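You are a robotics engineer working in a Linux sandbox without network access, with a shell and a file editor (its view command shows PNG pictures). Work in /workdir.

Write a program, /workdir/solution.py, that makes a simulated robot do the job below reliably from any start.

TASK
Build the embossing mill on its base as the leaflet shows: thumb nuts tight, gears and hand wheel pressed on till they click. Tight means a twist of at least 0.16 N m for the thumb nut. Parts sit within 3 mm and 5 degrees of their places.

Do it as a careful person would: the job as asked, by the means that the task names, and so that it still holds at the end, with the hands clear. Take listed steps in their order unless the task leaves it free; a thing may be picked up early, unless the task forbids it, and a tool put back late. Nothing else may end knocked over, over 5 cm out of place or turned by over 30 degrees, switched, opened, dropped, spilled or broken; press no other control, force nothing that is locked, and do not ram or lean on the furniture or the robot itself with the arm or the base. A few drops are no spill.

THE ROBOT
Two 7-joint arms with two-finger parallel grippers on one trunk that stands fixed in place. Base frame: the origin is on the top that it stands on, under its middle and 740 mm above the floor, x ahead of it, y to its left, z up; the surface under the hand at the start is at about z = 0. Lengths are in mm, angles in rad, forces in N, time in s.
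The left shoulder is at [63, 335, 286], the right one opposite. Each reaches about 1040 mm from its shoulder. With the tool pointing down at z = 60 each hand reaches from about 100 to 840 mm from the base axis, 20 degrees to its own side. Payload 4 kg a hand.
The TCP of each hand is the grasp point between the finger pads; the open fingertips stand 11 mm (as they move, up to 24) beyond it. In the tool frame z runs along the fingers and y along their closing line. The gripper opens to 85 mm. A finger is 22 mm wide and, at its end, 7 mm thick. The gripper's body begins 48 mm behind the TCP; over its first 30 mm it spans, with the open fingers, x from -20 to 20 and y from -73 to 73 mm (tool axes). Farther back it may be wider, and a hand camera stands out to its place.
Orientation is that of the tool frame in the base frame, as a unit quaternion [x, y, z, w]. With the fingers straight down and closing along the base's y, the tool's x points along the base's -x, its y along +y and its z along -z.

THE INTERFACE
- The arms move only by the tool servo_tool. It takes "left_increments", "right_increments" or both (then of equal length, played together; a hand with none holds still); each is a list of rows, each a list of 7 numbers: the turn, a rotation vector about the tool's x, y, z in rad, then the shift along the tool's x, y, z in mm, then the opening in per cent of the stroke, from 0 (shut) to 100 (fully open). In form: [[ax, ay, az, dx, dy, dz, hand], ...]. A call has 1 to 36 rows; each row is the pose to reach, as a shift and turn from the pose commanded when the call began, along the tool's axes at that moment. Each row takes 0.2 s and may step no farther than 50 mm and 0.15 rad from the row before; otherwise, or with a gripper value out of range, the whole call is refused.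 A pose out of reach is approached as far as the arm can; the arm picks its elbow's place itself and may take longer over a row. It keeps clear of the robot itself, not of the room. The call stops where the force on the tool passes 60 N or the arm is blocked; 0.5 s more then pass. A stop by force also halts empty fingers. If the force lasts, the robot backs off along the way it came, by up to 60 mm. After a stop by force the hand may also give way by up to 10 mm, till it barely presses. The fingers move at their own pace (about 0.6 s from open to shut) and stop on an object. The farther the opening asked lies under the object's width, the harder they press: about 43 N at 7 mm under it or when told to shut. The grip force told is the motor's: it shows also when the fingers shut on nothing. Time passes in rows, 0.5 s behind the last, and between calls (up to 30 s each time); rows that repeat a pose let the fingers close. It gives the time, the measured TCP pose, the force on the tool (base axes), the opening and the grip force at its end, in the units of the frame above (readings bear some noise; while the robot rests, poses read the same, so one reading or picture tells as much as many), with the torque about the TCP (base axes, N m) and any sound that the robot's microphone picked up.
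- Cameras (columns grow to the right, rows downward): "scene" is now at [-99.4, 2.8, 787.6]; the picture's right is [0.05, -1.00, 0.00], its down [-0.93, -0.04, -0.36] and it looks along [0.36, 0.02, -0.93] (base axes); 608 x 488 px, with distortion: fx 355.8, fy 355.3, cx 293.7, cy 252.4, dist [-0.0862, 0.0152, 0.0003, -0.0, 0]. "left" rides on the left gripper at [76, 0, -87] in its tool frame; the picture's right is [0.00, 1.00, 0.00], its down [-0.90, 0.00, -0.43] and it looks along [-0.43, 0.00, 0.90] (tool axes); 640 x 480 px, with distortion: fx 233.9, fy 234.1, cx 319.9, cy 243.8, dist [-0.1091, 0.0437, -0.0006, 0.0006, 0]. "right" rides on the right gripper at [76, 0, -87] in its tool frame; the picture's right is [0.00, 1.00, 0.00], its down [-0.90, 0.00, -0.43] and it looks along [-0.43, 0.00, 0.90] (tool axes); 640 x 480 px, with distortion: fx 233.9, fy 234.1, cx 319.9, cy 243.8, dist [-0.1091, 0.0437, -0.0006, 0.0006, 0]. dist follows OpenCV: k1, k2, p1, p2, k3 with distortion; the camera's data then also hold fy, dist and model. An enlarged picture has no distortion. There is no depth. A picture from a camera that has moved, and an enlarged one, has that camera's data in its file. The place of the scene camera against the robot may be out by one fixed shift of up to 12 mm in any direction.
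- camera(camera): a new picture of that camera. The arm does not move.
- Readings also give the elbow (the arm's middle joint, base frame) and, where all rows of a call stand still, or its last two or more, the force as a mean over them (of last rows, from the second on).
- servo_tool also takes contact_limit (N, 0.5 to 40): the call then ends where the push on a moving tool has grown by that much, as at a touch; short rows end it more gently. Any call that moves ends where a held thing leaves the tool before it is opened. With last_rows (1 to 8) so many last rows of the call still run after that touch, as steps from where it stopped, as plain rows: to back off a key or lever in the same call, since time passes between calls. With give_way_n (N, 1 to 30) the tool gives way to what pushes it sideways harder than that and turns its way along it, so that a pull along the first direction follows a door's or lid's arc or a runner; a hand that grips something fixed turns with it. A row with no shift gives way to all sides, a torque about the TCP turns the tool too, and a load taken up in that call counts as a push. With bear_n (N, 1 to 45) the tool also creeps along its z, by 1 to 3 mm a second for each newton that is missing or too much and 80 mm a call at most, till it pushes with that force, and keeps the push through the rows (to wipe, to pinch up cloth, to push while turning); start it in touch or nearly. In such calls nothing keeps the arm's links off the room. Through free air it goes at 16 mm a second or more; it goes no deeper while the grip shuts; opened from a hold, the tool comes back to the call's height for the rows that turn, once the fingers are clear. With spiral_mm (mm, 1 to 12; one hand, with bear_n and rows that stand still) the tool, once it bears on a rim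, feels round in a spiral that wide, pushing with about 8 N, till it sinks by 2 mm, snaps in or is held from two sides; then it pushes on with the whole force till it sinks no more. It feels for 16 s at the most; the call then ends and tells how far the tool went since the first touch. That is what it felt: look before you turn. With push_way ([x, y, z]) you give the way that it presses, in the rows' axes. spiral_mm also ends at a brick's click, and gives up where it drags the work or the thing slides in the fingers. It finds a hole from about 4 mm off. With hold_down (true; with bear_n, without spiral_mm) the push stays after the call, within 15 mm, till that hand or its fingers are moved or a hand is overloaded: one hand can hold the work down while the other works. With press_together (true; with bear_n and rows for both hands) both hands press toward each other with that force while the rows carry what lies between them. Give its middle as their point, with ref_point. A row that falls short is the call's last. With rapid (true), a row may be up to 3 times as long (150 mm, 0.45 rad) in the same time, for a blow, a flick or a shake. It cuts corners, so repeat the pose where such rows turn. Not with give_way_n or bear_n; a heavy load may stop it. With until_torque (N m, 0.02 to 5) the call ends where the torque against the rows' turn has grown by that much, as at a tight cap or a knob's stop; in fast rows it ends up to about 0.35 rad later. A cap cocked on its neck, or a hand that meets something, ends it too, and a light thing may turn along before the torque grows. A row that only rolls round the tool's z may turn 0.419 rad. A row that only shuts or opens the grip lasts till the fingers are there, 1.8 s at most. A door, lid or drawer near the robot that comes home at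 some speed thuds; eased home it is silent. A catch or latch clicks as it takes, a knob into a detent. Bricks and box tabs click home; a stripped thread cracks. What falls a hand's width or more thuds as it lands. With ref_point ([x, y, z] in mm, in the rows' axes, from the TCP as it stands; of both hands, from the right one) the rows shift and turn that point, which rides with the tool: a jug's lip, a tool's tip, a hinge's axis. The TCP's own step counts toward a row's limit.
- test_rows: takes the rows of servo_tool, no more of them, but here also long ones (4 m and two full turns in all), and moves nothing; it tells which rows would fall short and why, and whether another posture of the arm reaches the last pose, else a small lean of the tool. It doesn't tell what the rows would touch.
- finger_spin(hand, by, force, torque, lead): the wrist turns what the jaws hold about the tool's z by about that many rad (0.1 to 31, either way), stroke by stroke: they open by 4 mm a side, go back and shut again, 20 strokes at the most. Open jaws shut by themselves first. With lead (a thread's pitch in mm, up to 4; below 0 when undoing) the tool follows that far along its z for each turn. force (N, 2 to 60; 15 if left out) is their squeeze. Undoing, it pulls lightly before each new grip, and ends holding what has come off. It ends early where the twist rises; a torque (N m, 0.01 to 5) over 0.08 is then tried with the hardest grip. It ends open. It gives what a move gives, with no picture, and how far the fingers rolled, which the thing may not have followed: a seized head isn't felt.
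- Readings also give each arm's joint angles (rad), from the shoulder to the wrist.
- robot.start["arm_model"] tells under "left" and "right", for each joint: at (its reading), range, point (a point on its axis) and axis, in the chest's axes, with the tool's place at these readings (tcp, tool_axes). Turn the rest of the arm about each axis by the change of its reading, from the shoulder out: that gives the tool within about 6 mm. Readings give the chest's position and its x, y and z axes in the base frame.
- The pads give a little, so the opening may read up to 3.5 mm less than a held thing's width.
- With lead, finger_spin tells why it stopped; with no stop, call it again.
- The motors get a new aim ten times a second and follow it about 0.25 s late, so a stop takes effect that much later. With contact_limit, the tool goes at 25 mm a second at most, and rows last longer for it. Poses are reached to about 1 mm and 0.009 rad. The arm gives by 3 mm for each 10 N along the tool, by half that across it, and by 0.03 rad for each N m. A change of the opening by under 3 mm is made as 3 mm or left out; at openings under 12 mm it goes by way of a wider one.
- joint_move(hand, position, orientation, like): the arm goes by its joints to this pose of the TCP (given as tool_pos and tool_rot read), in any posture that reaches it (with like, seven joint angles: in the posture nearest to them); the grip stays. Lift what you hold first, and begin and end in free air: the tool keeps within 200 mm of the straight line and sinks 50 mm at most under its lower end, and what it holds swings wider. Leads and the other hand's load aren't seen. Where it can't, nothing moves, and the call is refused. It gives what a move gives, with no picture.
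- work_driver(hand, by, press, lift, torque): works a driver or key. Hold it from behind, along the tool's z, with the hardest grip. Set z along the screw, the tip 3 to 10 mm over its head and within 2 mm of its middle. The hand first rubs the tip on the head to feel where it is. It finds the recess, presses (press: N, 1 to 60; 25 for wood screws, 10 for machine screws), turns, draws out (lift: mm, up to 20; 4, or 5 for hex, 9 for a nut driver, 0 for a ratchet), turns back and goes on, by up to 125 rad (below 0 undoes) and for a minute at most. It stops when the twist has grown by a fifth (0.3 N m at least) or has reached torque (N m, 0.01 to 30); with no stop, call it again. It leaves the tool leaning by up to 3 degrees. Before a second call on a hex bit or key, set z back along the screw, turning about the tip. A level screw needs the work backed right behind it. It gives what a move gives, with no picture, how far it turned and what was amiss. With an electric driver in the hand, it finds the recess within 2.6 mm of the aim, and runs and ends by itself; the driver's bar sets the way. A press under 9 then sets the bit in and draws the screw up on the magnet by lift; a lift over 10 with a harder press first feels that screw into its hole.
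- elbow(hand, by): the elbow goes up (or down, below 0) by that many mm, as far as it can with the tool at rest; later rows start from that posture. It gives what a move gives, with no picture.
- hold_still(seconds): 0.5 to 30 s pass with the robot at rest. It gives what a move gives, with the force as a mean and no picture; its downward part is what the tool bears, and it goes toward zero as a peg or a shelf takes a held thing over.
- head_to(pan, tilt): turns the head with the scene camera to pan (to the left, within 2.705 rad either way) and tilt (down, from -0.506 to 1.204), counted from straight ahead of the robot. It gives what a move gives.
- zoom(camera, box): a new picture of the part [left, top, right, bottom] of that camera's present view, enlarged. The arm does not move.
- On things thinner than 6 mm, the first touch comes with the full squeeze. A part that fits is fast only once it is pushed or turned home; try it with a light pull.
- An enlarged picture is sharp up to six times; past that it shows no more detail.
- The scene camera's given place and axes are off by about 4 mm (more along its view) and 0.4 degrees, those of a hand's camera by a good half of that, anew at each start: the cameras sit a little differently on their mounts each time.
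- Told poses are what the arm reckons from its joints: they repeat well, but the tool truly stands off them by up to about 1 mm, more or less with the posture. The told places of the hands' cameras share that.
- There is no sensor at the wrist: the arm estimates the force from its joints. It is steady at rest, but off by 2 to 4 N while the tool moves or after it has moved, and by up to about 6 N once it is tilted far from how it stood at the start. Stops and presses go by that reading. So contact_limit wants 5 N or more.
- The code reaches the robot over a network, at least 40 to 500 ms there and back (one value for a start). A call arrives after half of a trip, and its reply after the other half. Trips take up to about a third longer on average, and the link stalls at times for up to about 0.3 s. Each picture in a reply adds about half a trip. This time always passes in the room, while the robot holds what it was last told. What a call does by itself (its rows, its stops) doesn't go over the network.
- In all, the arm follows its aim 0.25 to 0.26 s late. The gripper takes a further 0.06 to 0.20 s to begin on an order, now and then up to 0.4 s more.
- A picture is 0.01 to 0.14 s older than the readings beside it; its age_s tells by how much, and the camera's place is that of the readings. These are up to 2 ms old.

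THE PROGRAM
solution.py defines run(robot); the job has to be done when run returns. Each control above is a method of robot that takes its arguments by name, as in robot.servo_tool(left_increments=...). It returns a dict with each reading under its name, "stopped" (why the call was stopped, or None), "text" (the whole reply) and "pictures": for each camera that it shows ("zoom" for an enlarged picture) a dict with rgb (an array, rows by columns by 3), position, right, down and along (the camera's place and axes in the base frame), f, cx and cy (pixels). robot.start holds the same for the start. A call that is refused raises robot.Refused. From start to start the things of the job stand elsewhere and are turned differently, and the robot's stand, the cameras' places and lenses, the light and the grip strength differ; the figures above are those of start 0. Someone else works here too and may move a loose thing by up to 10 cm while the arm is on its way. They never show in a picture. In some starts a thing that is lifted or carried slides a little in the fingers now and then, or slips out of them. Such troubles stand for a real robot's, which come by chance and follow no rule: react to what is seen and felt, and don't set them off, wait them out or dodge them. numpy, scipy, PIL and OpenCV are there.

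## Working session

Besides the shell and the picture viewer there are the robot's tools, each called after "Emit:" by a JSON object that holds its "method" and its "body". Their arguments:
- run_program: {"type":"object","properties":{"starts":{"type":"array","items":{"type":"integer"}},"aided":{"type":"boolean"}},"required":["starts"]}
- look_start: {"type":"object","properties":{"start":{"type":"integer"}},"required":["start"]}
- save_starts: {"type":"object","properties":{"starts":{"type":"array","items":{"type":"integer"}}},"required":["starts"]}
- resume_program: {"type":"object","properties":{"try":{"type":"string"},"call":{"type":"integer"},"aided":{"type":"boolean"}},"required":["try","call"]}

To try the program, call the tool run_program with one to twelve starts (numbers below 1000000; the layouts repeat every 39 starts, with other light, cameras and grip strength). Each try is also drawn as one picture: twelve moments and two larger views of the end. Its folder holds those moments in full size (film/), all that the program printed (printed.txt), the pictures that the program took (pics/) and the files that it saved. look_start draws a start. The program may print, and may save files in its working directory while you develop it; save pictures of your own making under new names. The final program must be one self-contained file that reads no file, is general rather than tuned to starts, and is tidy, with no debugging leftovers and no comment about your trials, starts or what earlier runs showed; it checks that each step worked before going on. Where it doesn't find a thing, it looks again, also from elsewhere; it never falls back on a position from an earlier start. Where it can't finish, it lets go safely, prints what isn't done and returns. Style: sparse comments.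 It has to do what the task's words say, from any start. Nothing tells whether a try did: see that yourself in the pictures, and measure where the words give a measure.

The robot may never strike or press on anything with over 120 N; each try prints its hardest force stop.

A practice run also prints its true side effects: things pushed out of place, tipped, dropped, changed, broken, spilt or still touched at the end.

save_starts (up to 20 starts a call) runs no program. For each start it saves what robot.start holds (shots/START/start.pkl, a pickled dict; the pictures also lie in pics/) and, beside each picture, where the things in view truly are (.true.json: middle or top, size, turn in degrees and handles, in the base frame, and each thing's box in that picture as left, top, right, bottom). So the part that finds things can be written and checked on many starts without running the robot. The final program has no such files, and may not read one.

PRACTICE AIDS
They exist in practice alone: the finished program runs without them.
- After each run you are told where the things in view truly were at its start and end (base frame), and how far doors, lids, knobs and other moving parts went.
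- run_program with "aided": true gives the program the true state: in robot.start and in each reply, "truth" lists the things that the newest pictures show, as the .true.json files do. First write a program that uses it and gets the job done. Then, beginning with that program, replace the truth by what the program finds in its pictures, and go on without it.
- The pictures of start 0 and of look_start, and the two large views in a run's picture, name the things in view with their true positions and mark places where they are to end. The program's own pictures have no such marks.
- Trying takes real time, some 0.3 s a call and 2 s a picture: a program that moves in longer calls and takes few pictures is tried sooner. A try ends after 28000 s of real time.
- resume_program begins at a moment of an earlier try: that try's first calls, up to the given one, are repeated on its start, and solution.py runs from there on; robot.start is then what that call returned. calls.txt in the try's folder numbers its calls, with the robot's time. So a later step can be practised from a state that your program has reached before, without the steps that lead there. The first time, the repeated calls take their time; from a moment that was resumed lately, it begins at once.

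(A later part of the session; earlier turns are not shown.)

```bash
cd /workdir && ls && wc -l src/*.py && cat src/50_arm.py
```

```text
__pycache__
bak
dev
pics
runs
shots
solution.py
src
start0
view
    80 src/00_head.py
   150 src/10_shapes.py
   117 src/20_vision.py
   175 src/30_parts.py
   138 src/40_detect.py
    51 src/45_stereo.py
   162 src/50_arm.py
   259 src/60_world.py
   319 src/70_motion.py
   156 src/80_plan.py
   266 src/85_fit.py
   405 src/90_job.py
  2278 total


# ---------------------------------------------------------------- the robot's build

def fingertip(gap):
    """How far the fingers reach past the TCP at this opening."""
    return np.sqrt(57.5 ** 2 - (gap / 2 - 5.5) ** 2) - 33


@functools.lru_cache(None)
def hand_shape(gap, slim=False):
    """The hand with room to spare or, if slim, only what surely hides a held part from its camera."""
    g, tip = gap / 2, fingertip(gap)
    finger = [(11, (g, g + 7.5), (tip - 38, tip)), (7.5, (g, g + 13.5), (tip - 40, tip - 7)), (14, (g, g + 33), (tip - 60, tip - 40)),
              (19.5, (g if slim else min(g, 7 + g / 3), g + 13), (-80, tip - 43)), (14, (g, g / 2 + 53), (-66, tip - 56))]
    boxes = finger + [(x, (-b, -a), z) for x, (a, b), z in finger]
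    if slim:
        return Shape([Solid(*box, edged=False) for box in boxes + [(20, 42, (-95, -60))]])
    boxes += [(20, 42, (-95, -48)), (14, 69, (-98, -56 - g / 4)), (30, 38, (-95, -79)), ((-58, -30), 20, (-122, -79)),
              ((62, 102), 16, (-120, -89)), ((30, 90), 12, (-122, -104)), ((30, 86), 46, (-172, -141))]
    return Shape([Solid(*box, edged=False) for box in boxes] + [rod(39, (-150, -95), edged=False), rod(47, (-175, -141), edged=False)])


COLUMN = Shape([rod(48, (0, 240), edged=False), rod(66, (230, 335), edged=False), Solid((-72, 0), 44, (0, 90), edged=False)])


def mast(pan):
    T = turn(Z * pan)
    return [(block(47, 47, (0, 100), 2), T), (block((-75, 82), 28, (92, 118)), T), (block((-200, -50), 70, (650, 850)), T),
            strut(carry(T, (-10, 0, 100)), carry(T, (-138, 0, 660)), 32)]


def zyz(R):
    """Both sets of angles about z, y and z that make up each rotation."""
    a = np.c_[np.arctan2(R[:, 1, 2], R[:, 0, 2]), np.arccos(np.clip(R[:, 2, 2], -1, 1)), np.arctan2(R[:, 2, 1], -R[:, 2, 0])]
    return a, a * (1, -1, 1) + (pi, 0, pi)


class Chain:
    """An arm's kinematics; joint angles come in rows."""

    def __init__(self, model, chest):
        self.at, (self.lo, self.hi) = np.array(model['at']), np.array(model['range']).T
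        self.point, axis = carry(chest, model['point']), unit(np.array(model['axis'])) @ chest[:3, :3].T
        self.axis, self.cross = axis, np.array([np.cross(np.eye(3), a) for a in axis])
        self.tool = chest @ frame(Rotation.from_matrix(np.array(model['tool_axes']).T).as_matrix(), model['tcp'])
        upright, P, A = (a[0] for a in self.fk(np.zeros(7)))
        self.upright, self.sign = upright[:3, :3], np.sign(A.sum(1))
        self.shoulder = np.r_[P[0, :2], P[1, 2]]
        self.upper, self.fore, self.hand = P[3, 2] - P[1, 2], P[5, 2] - P[3, 2], upright[2, 3] - P[5, 2]

    def fk(self, q):
        q = np.atleast_2d(q) - self.at
        steps = np.eye(3) + np.sin(q)[..., None, None] * self.cross + (1 - np.cos(q))[..., None, None] * (self.cross @ self.cross)
        R, t, P, A = np.eye(3), 0, np.empty((len(q), 7, 3)), np.empty((len(q), 7, 3))
        for i in range(7):
            P[:, i], A[:, i] = R @ self.point[i] + t, R @ self.axis[i]
            R = R @ steps[:, i]
            t = P[:, i] - R @ self.point[i]
        T = np.tile(np.eye(4), (len(q), 1, 1))
        T[:, :3, :3], T[:, :3, 3] = R, t
        return T @ self.tool, P, A

    def reach(self, q, goal, steps=2):
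        """The nearest joint angles for the goal, which is how the arm itself follows a row, and the miss that is left."""
        for k in range(steps + 1):
            T, P, A = self.fk(q)
            R = goal[:3, :3] @ T[:, :3, :3].transpose(0, 2, 1)
            miss = np.hstack([(goal[:3, 3] - T[:, :3, 3]) / 300, (R[:, [2, 0, 1], [1, 2, 0]] - R[:, [1, 2, 0], [2, 0, 1]]) / 2])
            if k == steps:
                return q, 300 * norm(miss, axis=1)
            arms, i, j = (T[:, None, :3, 3] - P) / 300, [1, 2, 0], [2, 0, 1]
            J = np.concatenate([A[..., i] * arms[..., j] - A[..., j] * arms[..., i], A], 2)
            step = (J @ np.linalg.solve(J.transpose(0, 2, 1) @ J + 1e-4 * np.eye(6), miss[..., None]))[..., 0]
            q = q + step * np.minimum(1, 0.5 / (np.abs(step).max(1, keepdims=True) + 1e-9))

    def follow(self, q, poses):
        """Joint angles along the poses, for each of the first postures; nan from where the arm cannot follow."""
        track = [np.atleast_2d(q)]
        alive, least = np.ones(len(track[0]), bool), np.minimum(self.margin(track[0]) - 0.02, 0)
        for pose in poses:
            q = np.full_like(track[0], np.nan)
            if alive.any():
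                ahead, miss = self.reach(track[-1][alive], pose)
                good = (miss < 1.5) & (self.margin(ahead) > least[alive]) & (np.abs(ahead - track[-1][alive]).max(1) < 0.6)
                alive[alive] = good
                q[alive] = ahead[good]
            track.append(q)
        return np.stack(track, 1)

    def margin(self, q):
        """How far the joints may still turn before they come near a stop or stretch the arm."""
        return np.minimum(np.minimum(q - self.lo, self.hi - q).min(-1) - 0.05, q[..., 3] - 0.3)

    def postures(self, goal):
        """Joint angles for the goal with the elbow up or swung aside."""
        wrist = goal[:3, 3] - self.hand * goal[:3, 2] - self.shoulder
        bend = (wrist @ wrist - self.upper ** 2 - self.fore ** 2) / (2 * self.upper * self.fore)
        if not np.cos(self.hi[3]) < bend < 0.97:
            return np.zeros((0, 7))
        bend = np.arccos(bend)
        lean = np.arctan2(norm(wrist[:2]), wrist[2]) - np.arctan2(self.fore * np.sin(bend), self.upper + self.fore * np.cos(bend))
        swings = np.array([0, 0.2, -0.2, 0.45, -0.45, 0.75, -0.75, 1.1, -1.1])
        upper = Rotation.from_rotvec(np.outer(swings, unit(wrist))) * Rotation.from_euler('ZY', [np.arctan2(wrist[1], wrist[0]), lean])
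        fore = (upper * Rotation.from_rotvec(Y * bend)).inv().as_matrix() @ goal[:3, :3] @ self.upright.T
        q = np.vstack([np.c_[a, np.full(len(a), bend), b] for a in zyz(upper.as_matrix()) for b in zyz(fore)]) * self.sign
        q = (q + pi) % (2 * pi) - pi
        q, miss = self.reach(q[(np.abs(q[:, 2]) < 2.2) & (np.abs(q[:, 4]) < 2.2)], goal)
        return q[(miss < 1) & (self.margin(q) > 0)]

    def wander(self, q):
        """How far the elbow may stray in one row: near a joint's stop the arm swings it as it sees fit."""
        margin = np.delete(np.minimum(q - self.lo, self.hi - q), 3, -1).min(-1)
        return 2 + 20 * np.clip((0.45 - np.nan_to_num(margin)) / 0.15, 0, 1)

    def clearance(self, q, obstacles, stray=None):
        """The room that is left round the links, up to 48 mm, for joint angles of any shape."""
        T, P, _ = self.fk(np.nan_to_num(q.reshape(-1, 7)))
        joints = np.stack([P[:, 1], P[:, 3], P[:, 5], P[:, 6]], 1)
        along = np.r_[np.linspace(0.4, 1, 5), np.linspace(1.15, 2, 7), np.linspace(2.3, 2.9, 3)]
        link, part = np.minimum(along.astype(int), 2), (along - np.minimum(along.astype(int), 2))[:, None]
        points = joints[:, link] * (1 - part) + joints[:, link + 1] * part
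        stray = 0.6 * (self.wander(q) - 2) if stray is None else stray
        radius = np.where(along == 1, 62, 50) + np.outer(stray, np.maximum(1 - np.abs(along - 1), 0))
        room = (np.minimum(distances(points, obstacles, radius.max() + 48), points[..., 2]) - radius).min(1)
        own = norm(points[:, 7:] - np.clip(points[:, 7:], self.shoulder * (1, 1, 0), self.shoulder), axis=2).min(1) - 105
        return np.where(np.isnan(q[..., 0]), -np.inf, np.minimum(np.minimum(room, own), 48).reshape(q.shape[:-1]))

    def swing(self, q):
        """How far the elbow is swung from its highest place."""
        P = self.fk(q)[1]
        along = P[:, 5] - P[:, 1]
        return np.arccos(np.clip((unit(np.cross(along, P[:, 3] - P[:, 1])) * unit(np.cross(along, Z))).sum(1), -1, 1))

    def awkward(self, q):
        return self.swing(q) + np.maximum(np.abs(q) - (2.5, 1.8, 1.5, 2.35, 1.3, 1.85, 2.3), 0) @ (1, 1, 0.5, 2, 1, 2, 1)

    def column(self):
        return COLUMN, shift(self.shoulder * (1, 1, 0))

    def stood_up(self):
        return [self.column(), strut(self.shoulder, self.shoulder + (-45, 0, 470), 60)]

    def links(self, q):
        P = self.fk(q)[1][0]
        return [strut(P[1], P[3] + 45 * unit(P[3] - P[1]), 58), strut(P[3], P[5] + 40 * unit(P[5] - P[3]), 52), strut(P[5], P[6], 47)]


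def line(start, *ends, step=48.0):
    """Poses along straight moves from start through the ends, as rows may take them."""
    poses = []
    for end in ends:
        n = max(apart(start, end) / step, angle(start, end) / 0.14)
        n = int(np.ceil(n - 1e-4))
        poses += [between(start, end, k / n) for k in range(1, n + 1)]
        start = end
    return poses


def upright(yaw, tilt=0.0):
    """The tool pointing down, its fingers swung by tilt to the camera's side."""
    return turn(Z * yaw) @ turn(Y * (pi + tilt))
```

```bash
cd /workdir && cat src/70_motion.py
```

```text
# ---------------------------------------------------------------- moving and looking

LINK_ROOM, TRAVEL_ROOM, RELEASE_SPARE = 10.0, 15.0, 7.0


class Slipped(Trouble):
    """The held part has left the fingers."""


class Link:
    """The robot, its newest readings and the clicks heard so far."""

    def __init__(self, robot):
        self.robot, self.readings, self.clicks = robot, dict(robot.start), 0

    def __call__(self, control, **arguments):
        try:
            reply = getattr(self.robot, control)(**{k: np.asarray(v).tolist() for k, v in arguments.items()})
        except self.robot.Refused as refusal:
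            raise Trouble(f'{control} was refused: {refusal}')
        self.readings.update(reply)
        self.clicks += any(word in str(reply.get('heard')) for word in ('click', 'snap'))
        return reply


class Camera:
    def __init__(self, link, name):
        picture = link.readings['pictures'][name]
        self.link, self.name, self.mount, self.correction = link, name, camera_frame(picture), np.eye(4)
        self.matrix = np.array([[picture['f'], 0, picture['cx']], [0, picture['fy'], picture['cy']], [0, 0, 1]])
        self.dist, self.size = np.array(picture['dist']), np.array(picture['rgb'].shape[1::-1])

    def view(self, points=None, blockers=(), carrier=np.eye(4)):
        """An enlarged picture that takes in the points as far as it can, or the whole field."""
        lo, hi = np.zeros(2), self.size
        if points is not None:
            local = carry(inv(carrier @ self.mount), points)
            local[:, 2] = np.maximum(local[:, 2], 0.55 * norm(local[:, :2], axis=1))
            pixels = cv2.projectPoints(local, 0 * Z, 0 * Z, self.matrix, self.dist)[0][:, 0]
            lo, hi = np.clip([pixels.min(0), pixels.max(0)], 0, self.size)
            extent = self.size * np.clip(((hi - lo) / self.size).max(), 1 / 6, 1)
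            lo = np.clip((lo + hi - extent) / 2, 0, self.size - extent)
            hi = lo + extent
        picture = self.link('zoom', camera=self.name, box=np.r_[lo, hi].astype(int))['pictures']['zoom']
        return View(picture, self.correction, blockers)


def round_about(centre, radius):
    angles = spaced(0, 2 * pi, 0.5)
    return centre + radius * np.c_[np.cos(angles), np.sin(angles), 0 * angles]


def raised(pose, level):
    return shift(0, 0, max(0.0, level - pose[2, 3])) @ pose


def sweep_room(points, poses, obstacles, limit):
    """The least distance from the obstacles and from the bench top, for points that ride along the poses."""
    cloud = np.vstack([carry(T, points) for T in poses])
    return distances(cloud, obstacles, limit).min(), cloud[:, 2].min()


class Arm:
    def __init__(self, link, side, world):
        start = link.readings
        self.link, self.side, self.world, self.other = link, side, world, None
        self.chain = Chain(start['arm_model'][side], frame(np.array(start['chest axes']).T, start['chest position']))
        self.camera = Camera(link, side)
        self.camera.mount = inv(self.tool) @ self.camera.mount
        self.opening, self.load, self.held, self.parked, self.setbacks = 85.0, None, None, False, []

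    def read(self, what):
        return np.array(self.link.readings[f'{self.side}_{what}'])

    @property
    def tool(self):
        return frame(Rotation.from_quat(self.read('tool_rot')).as_matrix(), self.read('tool_pos'))

    @property
    def q(self):
        return self.read('joint angles')

    @property
    def gap(self):
        return float(np.clip(self.read('finger_gap'), 0, 85))

    def bodies(self):
        return [self.chain.column(), *self.chain.links(self.q), (hand_shape(round(self.gap)), self.tool)]

    def obstacles(self, but=None, whole=True):
        """What this arm has to keep off; unless whole, the other arm is taken to be parked."""
        return self.world.obstacles(but or self.load) + (self.other.bodies() if whole else self.other.chain.stood_up())

    def look(self, points, mill=True):
        blockers = self.bodies() + self.other.bodies() + self.world.mast + self.world.furniture + self.world.built * mill
        return self.camera.view(points, blockers, self.tool)

    def look_round(self, points):
        """Views from here and from up to three places beside."""
        start, views = self.tool, [self.look(points)]
        for k in (0, 2, 4, 1, 3, 5):
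            way = line(self.tool, shift(45 * turn(Z * k * pi / 3)[:3, 0]) @ start)
            if len(views) < 4 and self.room(way, self.gap) > TRAVEL_ROOM and self.router().follow(self.q, way) is not None:
                self.play(way, settle=2)
                views.append(self.look(points))
        return views

    def viewpoint(self, target, turned, distance):
        pose = shift(target) @ turned
        return pose @ shift(-self.camera.mount[:3, 3] - distance * unit(Z - 0.25 * X))

    def play(self, poses, opening=None, settle=0, **options):
        """Runs through the poses; tells whether the last was reached. Only with options may the arm stop early."""
        self.opening, self.parked = self.opening if opening is None else min(opening, 85.0), False
        ahead = list(poses) or [self.tool]
        goal = ahead[-1]
        ahead += [goal] * settle
        while ahead:
            batch, ahead = ahead[:36], ahead[36:]
            steps = [inv(self.tool) @ T for T in batch]
            rows = [np.r_[rotvec(T), T[:3, 3], max(self.opening, 0) / 0.85] for T in steps]
            stopped = self.link('servo_tool', **{f'{self.side}_increments': rows}, **options)['stopped']
            self.check_load()
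            if self.load is None and 'left the tool' in str(stopped):
                # What the fingertips only pushed on counts as held, so its parting ends the call.
                rest = batch[int(np.argmin([apart(self.tool, T) + 300 * angle(self.tool, T) for T in batch])):] + ahead
                ahead, stopped = line(self.tool, rest[0]) + rest[1:], None
            elif stopped:
                break
        reached = apart(self.tool, goal) < 4 and angle(self.tool, goal) < 0.04
        if not reached and not options and (stopped or not self.straight(goal, settle=1, contact_limit=20)):
            raise Trouble(f'the {self.side} arm fell short: {stopped}')
        return reached and not stopped

    def check_load(self):
        if self.load is not None:
            self.load.pose = self.tool @ self.held
            if self.gap < self.opening + 3.5:
                name, self.load = self.load.kind.name, None
                raise Slipped(f'the {name} left the fingers')

    def straight(self, *ends, step=45.0, **options):
        return self.play(line(self.tool, *ends, step=step), **options)

    def grip(self, opening):
        self.play([], opening, contact_limit=40)

    def let_go(self, away):
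        self.load = None
        self.grip(self.gap + RELEASE_SPARE)
        self.straight(shift(away) @ self.tool, settle=1)

    def sight_load(self):
        """Finds how the part sits in the fingers, in which it may have slid or turned; tells how well it fits the picture, unless hidden."""
        kind, tool, found = self.load.kind, self.tool, []
        pose = self.load.pose = tool @ self.held
        view = self.camera.view(self.load.surround(1.3), [(hand_shape(round(self.gap), True), tool)] + self.world.built + self.world.mast, tool)
        if edge_score(view, kind.detail, pose)[1] < 0.1:
            return 1.0
        pads, sigma = tool @ shift(0, 0, 15), [4, 0.8, 4, 0.006, 0.08, 0.006, 0.1 if kind.round else 1e-4]
        starts = sorted(itertools.product((0, 6, -6, 12, -12, 18, -18), (0, 7, -6), (0, 0.15, -0.15, 0.32, -0.32)), key=lambda s: norm(np.multiply(s, (1, 1, 45))))
        for tried, (dx, dz, pivot) in enumerate(starts, 1):
            for look in kind.lookalikes if kind.round else HALF_TURN[:1]:
                def poses(x):
                    return [pads @ nudge(x) @ shift(dx, 0, dz) @ turn(Y * pivot) @ inv(pads) @ pose @ look @ turn(Z * x[6])]

                fitted = poses(align([view], kind.detail, poses, sigma, [4.5, 3.5, 3, 2, 1.5, 1, 0.6][2 * (tried == 1):]))[0]
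                slide = norm(carry(fitted, kind.shape.mid) - carry(pose, kind.shape.mid)) + 45 * norm(np.cross(fitted[:3, 2], pose[:3, 2]))
                score, share = edge_score(view, kind.detail, fitted)
                found.append((score * min(1, 0.4 + 0.75 * share) - 0.003 * slide, fitted))
            score, best = max(found, key=lambda f: f[0])
            if score > {1: 0.78, 12: 0.7, 45: 0.62}.get(tried, 1):
                break
        if score > 0.4:
            self.load.pose = best
            self.load.orient([view], [self.load])
            self.held = inv(tool) @ self.load.pose
        return score

    def room(self, poses, gap):
        return min(sweep_room(hand_shape(round(gap)).skin[::3], poses, self.obstacles(whole=False) + [self.chain.column()], 25))

    def press(self, way, force, opening=None, **options):
        """Pushes along the way with the force; tells how far the tool got."""
        start = self.tool
        self.play([start] * 3, opening, bear_n=force, push_way=way @ start[:3, :3], **options)
        return (self.tool - start)[:3, 3] @ way

    def options(self, first, then, obstacles, spare=0.0):
        """Postures at the first pose from which the arm can go straight on through the others, and what each costs."""
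        q = self.chain.postures(first)
        if not len(q):
            return q, np.zeros(0)
        track = self.chain.follow(q, line(first, *then, step=60))
        room = self.chain.clearance(track, obstacles).min(1)
        free = (room > LINK_ROOM + spare) & (self.chain.margin(track).min(1) > spare / 150)
        return q[free], self.chain.awkward(track[free, -1]) + np.maximum(45 - room[free], 0) / 40

    def router(self):
        return Router(self, self.gap, self.obstacles(), self.load and (self.load.kind.shape, self.held))

    def travel(self, goal, then=(), opening=None):
        if opening is not None and abs(opening - self.gap) > 3:
            free = [pose for _, pose in self.router().lifts(self.tool) if self.room([pose], opening) > 5]
            if free and apart(free[0], self.tool) > 1:
                self.straight(free[0])
            self.grip(opening)
        for _ in range(6):
            if self.proceed(self.router().rows(goal, then), line(goal, *then, step=60)):
                return
        raise Trouble(f'the {self.side} elbow keeps straying')

    def proceed(self, rows, after):
        """Runs the rows, a few at a time where a straying elbow could touch something; tells whether the way stayed free."""
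        router = self.router()
        while rows:
            track = self.chain.follow(self.q, rows)[0, 1:]
            sure = self.chain.clearance(track, router.obstacles, np.cumsum(self.chain.wander(track))) > 0
            count = len(rows) if sure.all() else max(np.argmin(sure), 2)
            self.play(rows[:count], settle=2 * (count >= len(rows)))
            rows = rows[count:]
            if router.follow(self.q, rows + after, 4) is None:
                return False
        return True

    def park(self):
        """Stands the arm up, above the other one's work and out of the head's view."""
        inward = -np.sign(self.chain.shoulder[1])
        for bearing, lean in itertools.product((0.0, 0.5 * inward, -0.5 * inward), (-0.1, 0.1)):
            if not self.parked:
                q = np.r_[bearing * self.chain.sign[0], lean, 0, 0.9, 0, 1.2, np.clip(self.q[6], -2.2, 2.2)]
                with contextlib.suppress(Trouble):
                    self.travel(self.chain.fk(q)[0][0])
                    self.parked = True


class Router:
    """Finds rows up, over and down to a goal that keep the hand and the links free and leave the moves after it open."""

    def __init__(self, arm, gap, obstacles, load=None):
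        self.arm, self.chain, self.obstacles = arm, arm.chain, obstacles
        self.solid = obstacles + [arm.chain.column()]
        self.hand = self.body = hand_shape(round(gap)).skin[::3]
        if load:
            self.body = np.vstack([self.hand, carry(load[1], load[0].skin[::3])])
        self.least = min(arm.chain.clearance(arm.q, obstacles) - 2, LINK_ROOM)

    def lifts(self, pose, lean=0.0):
        """Poses above this one with the hand in the open, and what each costs; beside a wall the way up leans off it."""
        found, below, inward = [], pose, unit((self.arm.world.mill - pose)[:3, 3] * (1, 1, 0) + 1e-6)
        least = min(sweep_room(self.hand, [pose], self.solid, 3)[0] - 2, 1)
        for level in [pose[2, 3]] + [z for z in (90, 120, 150, 200, 250, 320, 420) if z > pose[2, 3] + 10]:
            lifted = shift((level - pose[2, 3]) * (Z + lean * inward)) @ pose
            if sweep_room(self.hand, [below] + line(below, lifted, step=20), self.solid, 3)[0] < least:
                break
            room, lowest = sweep_room(self.body, [lifted], self.solid, 20)
            if min(room, lowest) > TRAVEL_ROOM:
                found.append(((level - pose[2, 3]) / 300 + max(70 - lowest, 0) / 25, lifted))
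            below = lifted
        return found + (self.lifts(pose, 0.3) if len(found) < 3 and pose[2, 3] < 200 and not lean else [])

    def landings(self, goal, then, spare=0.0):
        """Cost, posture and pose of the ways to come down to the goal and go on from it."""
        lifts = self.lifts(goal) if sweep_room(self.hand, [goal], self.solid, 3)[0] > 1 else ()
        return [(cost + more, q, end) for cost, end in lifts for q, more in zip(*self.arm.options(end, [goal, *then], self.obstacles, spare))]

    def leg(self, start, q, posture, end=None):
        """Rows that follow the tool as the joints go evenly to the posture; None where the hand would not be free."""
        steps = np.linspace(q, posture, 25)
        T = self.chain.fk(steps)[0]
        rows = np.r_[0, np.cumsum(np.maximum(apart(T[:-1], T[1:]) / 44, angle(T[:-1], T[1:]) / 0.13) + 1e-6)]
        at = np.linspace(0, rows[-1], 2 * int(rows[-1]) + 3)
        T = self.chain.fk(np.stack([np.interp(at, rows, joint) for joint in steps.T], 1))[0]
        if min(sweep_room(self.body, T[1:-1], self.solid, 20)) > TRAVEL_ROOM - 1:
            return line(start, *T[2:-1:2], T[-1] if end is None else end)

    def follow(self, q, poses, slack=0.0):
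        track = self.chain.follow(q, poses)[0]
        if self.chain.clearance(track, self.obstacles).min() > self.least - slack:
            return track[-1]

    def attempts(self, nodes, targets):
        """Pairs of a reached place and a target posture: the direct ones, then ones from ever new places on random detours."""
        def cost(node, target):
            return node[0] + target[0] + 0.3 * np.abs(target[1] - node[1]).max()

        yield from sorted(itertools.product(nodes, targets), key=lambda pair: cost(*pair))[:60]
        rng = np.random.default_rng(0)
        for _ in range(500):
            spent, q, start, rows = min((nodes[i] for i in rng.integers(len(nodes), size=2)), key=lambda n: n[0])
            toward = rng.uniform(0, 0.7) * (targets[rng.integers(len(targets))][1] - q)
            step = rng.uniform(0.4, 1.2) * rng.normal((0, -0.1, 0, -0.15, 0, 0.1, 0), (0.5, 0.25, 0.5, 0.25, 0.6, 0.5, 0.6))
            leg = self.leg(start, q, np.clip(q + toward + step, self.chain.lo + 0.2, self.chain.hi - 0.2))
            q = self.follow(q, leg) if leg else None
            if q is not None:
                nodes.append((spent + len(leg) / 20, q, leg[-1], rows + leg))
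                yield nodes[-1], min(targets, key=lambda target: cost(nodes[-1], target) + rng.uniform(0, 1.5))

    def rows(self, goal, then):
        arm, chain, nodes, targets, found = self.arm, self.chain, [], self.landings(goal, then), []
        if not targets:
            raise Trouble(f'the {arm.side} hand has no room')
        for cost, start in self.lifts(arm.tool):
            q = self.follow(arm.q, line(arm.tool, start))
            if q is not None:
                nodes.append((cost, q, start, line(arm.tool, start)))
        for (spent, q, start, rows), (_, posture, end) in self.attempts(nodes or [(0, arm.q, arm.tool, [])], targets):
            leg = self.leg(start, q, posture, end)
            q = None if leg is None else self.follow(q, leg + line(end, goal) + line(goal, *then, step=60))
            if q is not None:
                awkward, wanted = chain.awkward(np.array([q, posture]))
                found.append((awkward + (len(rows) + len(leg)) / 40, rows + leg + line(end, goal)))
                if awkward < wanted + 0.6 or len(found) > 5:
                    break
        if not found:
            raise Trouble(f'the {arm.side} arm has no free way')
        return min(found, key=lambda f: f[0])[1]
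```

```bash
cd /workdir && cat src/60_world.py
```

```text
# ---------------------------------------------------------------- what stands where

WELL_SEEN = 1.15


class Thing:
    def __init__(self, kind, pose, eye=None):
        self.kind, self.pose, self.eye = kind, pose, eye
        self.seat, self.score, self.sure = None, 0.0, 5.0

    @property
    def body(self):
        return self.kind.shape, self.pose

    @property
    def middle(self):
        return carry(self.pose, self.kind.shape.mid)

    @property
    def points(self):
        return carry(self.pose, self.kind.shape.skin)

    def surround(self, scale):
        return self.middle + scale * (carry(self.pose, self.kind.shape.corners) - self.middle)

    def overlap(self, bodies):
        return -distances(np.vstack([self.points, self.middle]), bodies, 1).min()

    def same_as(self, other):
        return np.abs(distances(self.points[::7], [other.body], 9)).mean() < 1.5

    def in_line_with(self, other):
        """The share of this thing's picture that the other one covers, in front of it or behind."""
        beyond = self.eye + 2 * (self.points[::5] - self.eye)
        return other.kind.shape.hides(carry(inv(other.pose), beyond), carry(inv(other.pose), self.eye), 0).mean()

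    def orient(self, views, earlier, upset=True):
        """Of the poses that look alike but for the part's mark, takes the one in which that shows, and showed earlier."""
        mark = self.kind.mark
        poses = [T for T in self.pose @ mark.mistakes if upset or not self.kind.rest_of(T)] if mark else []
        if len(poses) > 1:
            votes = [sum(mark.shown(view, T) for view in views) +
                     sum(t.sure for t in earlier if (T[:3, :3] @ mark.axis) @ t.pose[:3, :3] @ mark.axis > 0.7) for T in poses]
            votes[0] += 0.2
            self.pose, self.sure = poses[int(np.argmax(votes))], min(np.ptp(sorted(votes)[-2:]), 6)


def lying(views, kind, pose, spread, others=()):
    """The pose of a thing on the bench, moved onto its edges."""
    reaches = [r for r in (6, 4, 2.5) if r <= spread] + [2, 1.5, 1, 0.7]
    return fit_pose(views, kind.shape, pose, [spread, spread, 0.6, 0.003, 0.003, 0.15], reaches, others=others)


def leaning(views, kind, pose):
    """The same for a thing that may be tilted or propped up."""
    pose = fit_pose(views, kind.shape, pose, [3, 3, 4, 0.1, 0.1, 0.1], [5, 4, 3, 2.5, 2, 1.5, 1, 0.7])
    sunk = -carry(pose, kind.shape.corners)[:, 2].min()
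    return lying(views, kind, shift(0, 0, sunk) @ pose, 2) if sunk > 2 else pose


def base_in(view, guess):
    """The base's pose by one view alone, and how well it fits; the search widens while that is poor."""
    found = []
    for radius, count in ((0, 1), (7, 4), (14, 8), (22, 12)):
        for T in rolls(Z, count):
            pose = fit_pose([view], BASE.shape, guess @ shift(radius * T[:3, 0]), [10, 10, 4, 0.008, 0.008, 0.02], [9, 7, 5, 4, 3, 2, 1.5, 1, 0.6])
            found.append((edge_score(view, BASE.shape, pose)[0], pose))
        score, pose = max(found, key=lambda f: f[0])
        if radius and score > 0.55:
            break
    return score, pose


def hand_eye(views, mill):
    """The correction of the camera's seat and the base's pose that bring the views to agree, if three of them do."""
    start = shift(*mill[:2, 3], 0) @ turn(Z * rotvec(mill)[2])
    sigma = np.array([12, 12, 0.4, 0.001, 0.001, 0.03, 3, 3, 4, 0.006, 0.006, 0.006])

    def expected(view, x):
        return view.told @ inv(nudge(x[6:])) @ inv(view.told) @ start @ nudge(x[:6])

    def miss(view, pose, x):
        local, change = carry(inv(view.told) @ pose, 40 * Z), inv(view.told) @ pose @ inv(expected(view, x)) @ view.told
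        return np.r_[(carry(change, local) - local) / (0.6, 0.6, 0.8), rotvec(change) / 0.002]

    seen = [(view, *base_in(view, start)) for view in views]
    good = [(view, pose) for view, score, pose in seen if score > max(0.45, 0.8 * max(s[1] for s in seen))]
    x = sigma * least_squares(lambda u: np.concatenate([u] + [miss(*g, u * sigma) for g in good]), 0 * sigma, loss='soft_l1', f_scale=2).x
    if sum(np.abs(miss(*g, x)).max() < 4 for g in good) >= 3:
        return nudge(x[6:]), start @ nudge(x[:6])


class World:
    def __init__(self, pan):
        self.mast, self.room, self.furniture, self.things, self.memory, self.upset = mast(pan), [], [], [], [], set()
        self.mill, self.bench = np.eye(4), np.array([[0, -420], [580, 420]])

    def over_bench(self, points, margin=0.0):
        local = carry(inv(self.mill), points)[..., :2]
        return ((local > self.bench[0] + margin) & (local < self.bench[1] - margin)).all(-1)

    @property
    def loose(self):
        return [t for t in self.things if t.seat is None]

    @property
    def built(self):
        return [(BASE.shape, self.mill)] + [t.body for t in self.things if t.seat is not None]

    @property
    def fixed(self):
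        return self.furniture + self.mast[:1] + self.built

    def spots(self, step, margin):
        return carry(self.mill, [(x, y, 10) for x in spaced(*self.bench[:, 0] + (margin, -margin), step)
                                 for y in spaced(*self.bench[:, 1] + (margin, -margin), step)])

    def known(self, kind):
        return [t for t in self.loose if t.kind is kind]

    def forget(self, thing):
        self.things = [t for t in self.things if t is not thing]

    def wanted(self, kind):
        return sum(len(seats) for k, seats in STEPS if k is kind) - sum(t.kind is kind and t.seat is not None for t in self.things)

    def obstacles(self, but=None):
        return self.room + self.mast + self.furniture + [(BASE.shape, self.mill)] + [t.body for t in self.things if t is not but]

    def base_shown(self, view):
        colours = Colours(view, self.over_bench)
        found = []
        for _, pose in colours.matches(BASE, np.eye(4), 300 * X, 500)[:4]:
            pose = fit_pose([view], BASE.shape, pose, [8, 8, 8, 0.005, 0.005, 0.1], [8, 6, 4, 3, 2])
            found.append((colours.score(BASE, pose)[0] + 2 * edge_score(view, BASE.shape, pose)[0], pose))
        score, pose = max(found, key=lambda f: f[0], default=(0, None))
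        return pose if score > 1.7 else None

    def face_triangle(self, views):
        patch = (TRIANGLE + TRIANGLE.mean(0)) / 2
        redness = [max(shades(v.sample(v.project(carry(self.mill @ T, patch))[None]))[..., 1].mean() for v in views) for T in HALF_TURN]
        self.mill = self.mill @ HALF_TURN[int(np.argmax(redness))]

    def find_room(self, view):
        """The bench's edges, the walls behind it and beside the gears, and the leaflet that leans behind the mill."""
        self.bench = np.array([[-500, -900], [700, 900]])
        known = Colours(view, self.over_bench).free(0)
        bare = Colours(view, functools.partial(self.over_bench, margin=330)).fits['bench'] * known
        blue = cv2.erode(np.uint8(bare > 0.8), np.ones((3, 3), np.uint8))
        _, labels, stats, _ = cv2.connectedComponentsWithStats(blue)
        rows, columns = np.nonzero(np.isin(labels, 1 + np.flatnonzero(stats[1:, 4] > 0.15 * stats[1:, 4].max())))
        spots = carry(inv(self.mill), view.ground(np.c_[columns, rows], self.mill[2, 3]))[:, :2]
        (front, right), (back, left) = np.percentile(spots, [0.15, 99.85], axis=0) + [[-5], [5]]
        # Glare can bleach the end that no wall shades.
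        self.set_room(np.array([[front, right], [back, max(left, -right - 10)]]))
        rim = np.array([(0, y, 0) for y in spaced(-205, 205, 10)] + [(0, y, z) for y in (-210, 210) for z in spaced(5, 125, 6)])
        out = np.where(rim[:, 2:] == 0, -Z, np.sign(rim[:, 1:2]) * Y)
        bare += 0.5 * (1 - known)

        def contrast(T):
            pixels = np.float32(view.project(carry(T, [rim + 6 * out, rim - 6 * out])))
            return np.subtract(*cv2.remap(bare, pixels, None, cv2.INTER_LINEAR).mean(1))

        places = [self.mill @ shift(x, y, 0) @ turn(Y * pi / 6) for x in range(200, 320, 4) for y in range(-160, 161, 4)]
        self.furniture = [(LEAFLET, max(places, key=contrast))]

    def set_room(self, bench):
        self.bench = (front, right), (back, left) = bench
        walls = [((back, back + 500), 2000, 2000), (2000, (right - 500, right), 2000)]
        next_bench = [((200, back), (left + 40, 2000), (0, 290)), ((front, back), (left + 20, 2000), (0, 60))]
        self.room = [(block(*bounds), self.mill) for bounds in walls + next_bench]

    def guesses(self, colours, kind, near, reach):
        """Poses worth a closer fit."""
        return [pose for pose in self.placings(colours, kind, near, reach) if norm((carry(pose, kind.shape.mid) - near)[:2]) < reach
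                and np.greater(colours.score(kind, pose), (0.15, 0.3)).all()]

    def placings(self, colours, kind, near, reach):
        """Where the part's colour shows, and where it was before; a kind that has been upset may lie any way up."""
        ways = None if kind in self.upset else 1
        for rest, level in itertools.product(kind.rests[:ways], kind.levels[:ways]):
            for _, pose in colours.matches(kind, shift(0, 0, level) @ rest, near, reach)[:self.wanted(kind) + 2]:
                middle = shift(carry(pose, kind.shape.mid))
                yield from [middle @ T @ inv(middle) @ pose for T in HALF_TURN] if kind.rest_of(rest) else [pose @ T for T in kind.lookalikes]
        for thing in self.known(kind):
            errors = np.array(kind.levels) - carry(thing.pose, kind.shape.corners)[:, 2].min()
            yield from (shift(0, 0, min(errors, key=abs) * (np.abs(errors).min() < 3)) @ thing.pose @ T for T in kind.lookalikes)

    def appraise(self, colours, views, kind, pose):
        """The thing at this pose, if it is clear enough; less will do where more than one viewpoint agrees."""
        thing = Thing(kind, kind.righted(pose), views[0].eye)
        earlier = [t for t in self.memory if t.kind is kind and norm(t.middle - thing.middle) < 0.35 * kind.shape.radius]
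        thing.orient(views, earlier[-1:], kind in self.upset)
        pose = thing.pose
        (colour, share), edges = colours.score(kind, pose), np.mean([edge_score(view, *thing.body)[0] for view in views])
        lowest, upended = thing.points[:, 2].min(), kind.rest_of(pose) > 0
        flat = max((rest @ T)[2, :3] @ pose[2, :3] for rest in kind.rests for T in kind.twins) > 0.9998 and lowest < kind.levels[0] + 4
        thing.score = (colour + edges) * min(1, 0.4 + 0.7 * share) - 0.12 * (not flat) / len(views) - 0.03 * upended + 0.05 * min(lowest + 1, 0)
        if min(colour, edges) < 0.3 or lowest < -4 or thing.overlap(self.fixed) > 4.4:
            return None
        if len(views) > 1:
            return thing if edges > 0.42 else None
        if any(thing.same_as(t) and norm(t.eye - thing.eye) > 30 for t in self.known(kind)):
            return thing if thing.score > 0.7 else None
        return thing if thing.score > (1.1 if upended or not flat else 0.85) and lowest < kind.levels[0] + 4 else None

    def candidates(self, colours, near, reach):
        views = [colours.view]
        for kind in (k for k, _ in STEPS if self.wanted(k)):
            for guess in self.guesses(colours, kind, near, reach):
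                pose = lying(views, kind, guess, 4)
                yield self.appraise(colours, views, kind, pose)
                if kind in self.upset and reach < 300:
                    yield self.appraise(colours, views, kind, leaning(views, kind, pose))

    def accept(self, found, stale):
        """Takes in the best of the things that were found, as far as they go together."""
        seen = []
        for thing in sorted(filter(None, found), key=lambda t: -t.score):
            room = sum(t.kind is thing.kind for t in seen) < self.wanted(thing.kind)
            if room and thing.overlap([t.body for t in seen]) < 3 and all(thing.in_line_with(t) < 0.6 for t in seen):
                seen.append(thing)
        keep = [t for t in self.things if t.seat is not None or (t not in stale and t.overlap([s.body for s in seen]) < 3)]
        self.things, self.memory = keep + seen, self.memory + seen
        return seen

    def update(self, views, near, reach):
        """Takes in the loose things that the views show within reach of a place."""
        found, stale = [], []
        for view in views:
            colours = Colours(view, functools.partial(self.over_bench, margin=8))
            found += self.candidates(colours, near, reach)
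            stale += [t for t in self.loose if norm((t.middle - near)[:2]) < reach - 10 and colours.score(t.kind, t.pose)[1] > 0.7]
        return self.accept(found, stale)

    def trace(self, views, kind, near, reach):
        """Takes in the things of a kind, however they lean or perch, from views that were taken side by side."""
        view, colours = views[0], Colours(views[0], self.over_bench)
        clear = [t for t in self.loose if t.kind is not kind and t.score > WELL_SEEN]
        others = [t.body for t in clear] + self.fixed + view.blockers
        points, pixels = relief(views)
        coloured = cv2.dilate(colours.fits[kind.colour], np.ones((5, 5)))[pixels[:, 1], pixels[:, 0]] > 0.5
        points = points[coloured & (points[:, 2] > 5) & self.over_bench(points)]
        points = points[distances(points, others, 4) > 3.5]
        guesses = self.guesses(colours, kind, near, reach)
        starts = [shift(unit(view.eye - pose[:3, 3]) * 8) @ pose for pose in guesses]
        for cluster, middle in itertools.islice(clusters(points, kind.shape.radius), self.wanted(kind) + 2):
            tried = []
            for pose in wrap(kind.shape, cluster, middle - 5 * Z):
                thing = Thing(kind, pose)
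                if len(tried) < 8 and thing.points[:, 2].min() > -7 and not any(map(thing.same_as, tried)) and thing.overlap(others) < 9:
                    tried.append(thing)
            starts += [t.pose @ T for t in tried for T in kind.lookalikes[:1 if kind.round else 2]]
        poses = [lying(views, kind, pose, 4) for pose in guesses] + [leaning(views, kind, pose) for pose in starts]
        found = [t for t in (self.appraise(colours, views, kind, pose) for pose in poses) if t and t.overlap(others) < 6]
        found = [t for t in found if t.score > WELL_SEEN or all(t.in_line_with(other) < 0.6 for other in clear)]
        return self.accept(found, [t for t in self.known(kind) if any(t.in_line_with(other) > 0.3 for other in found)])
```

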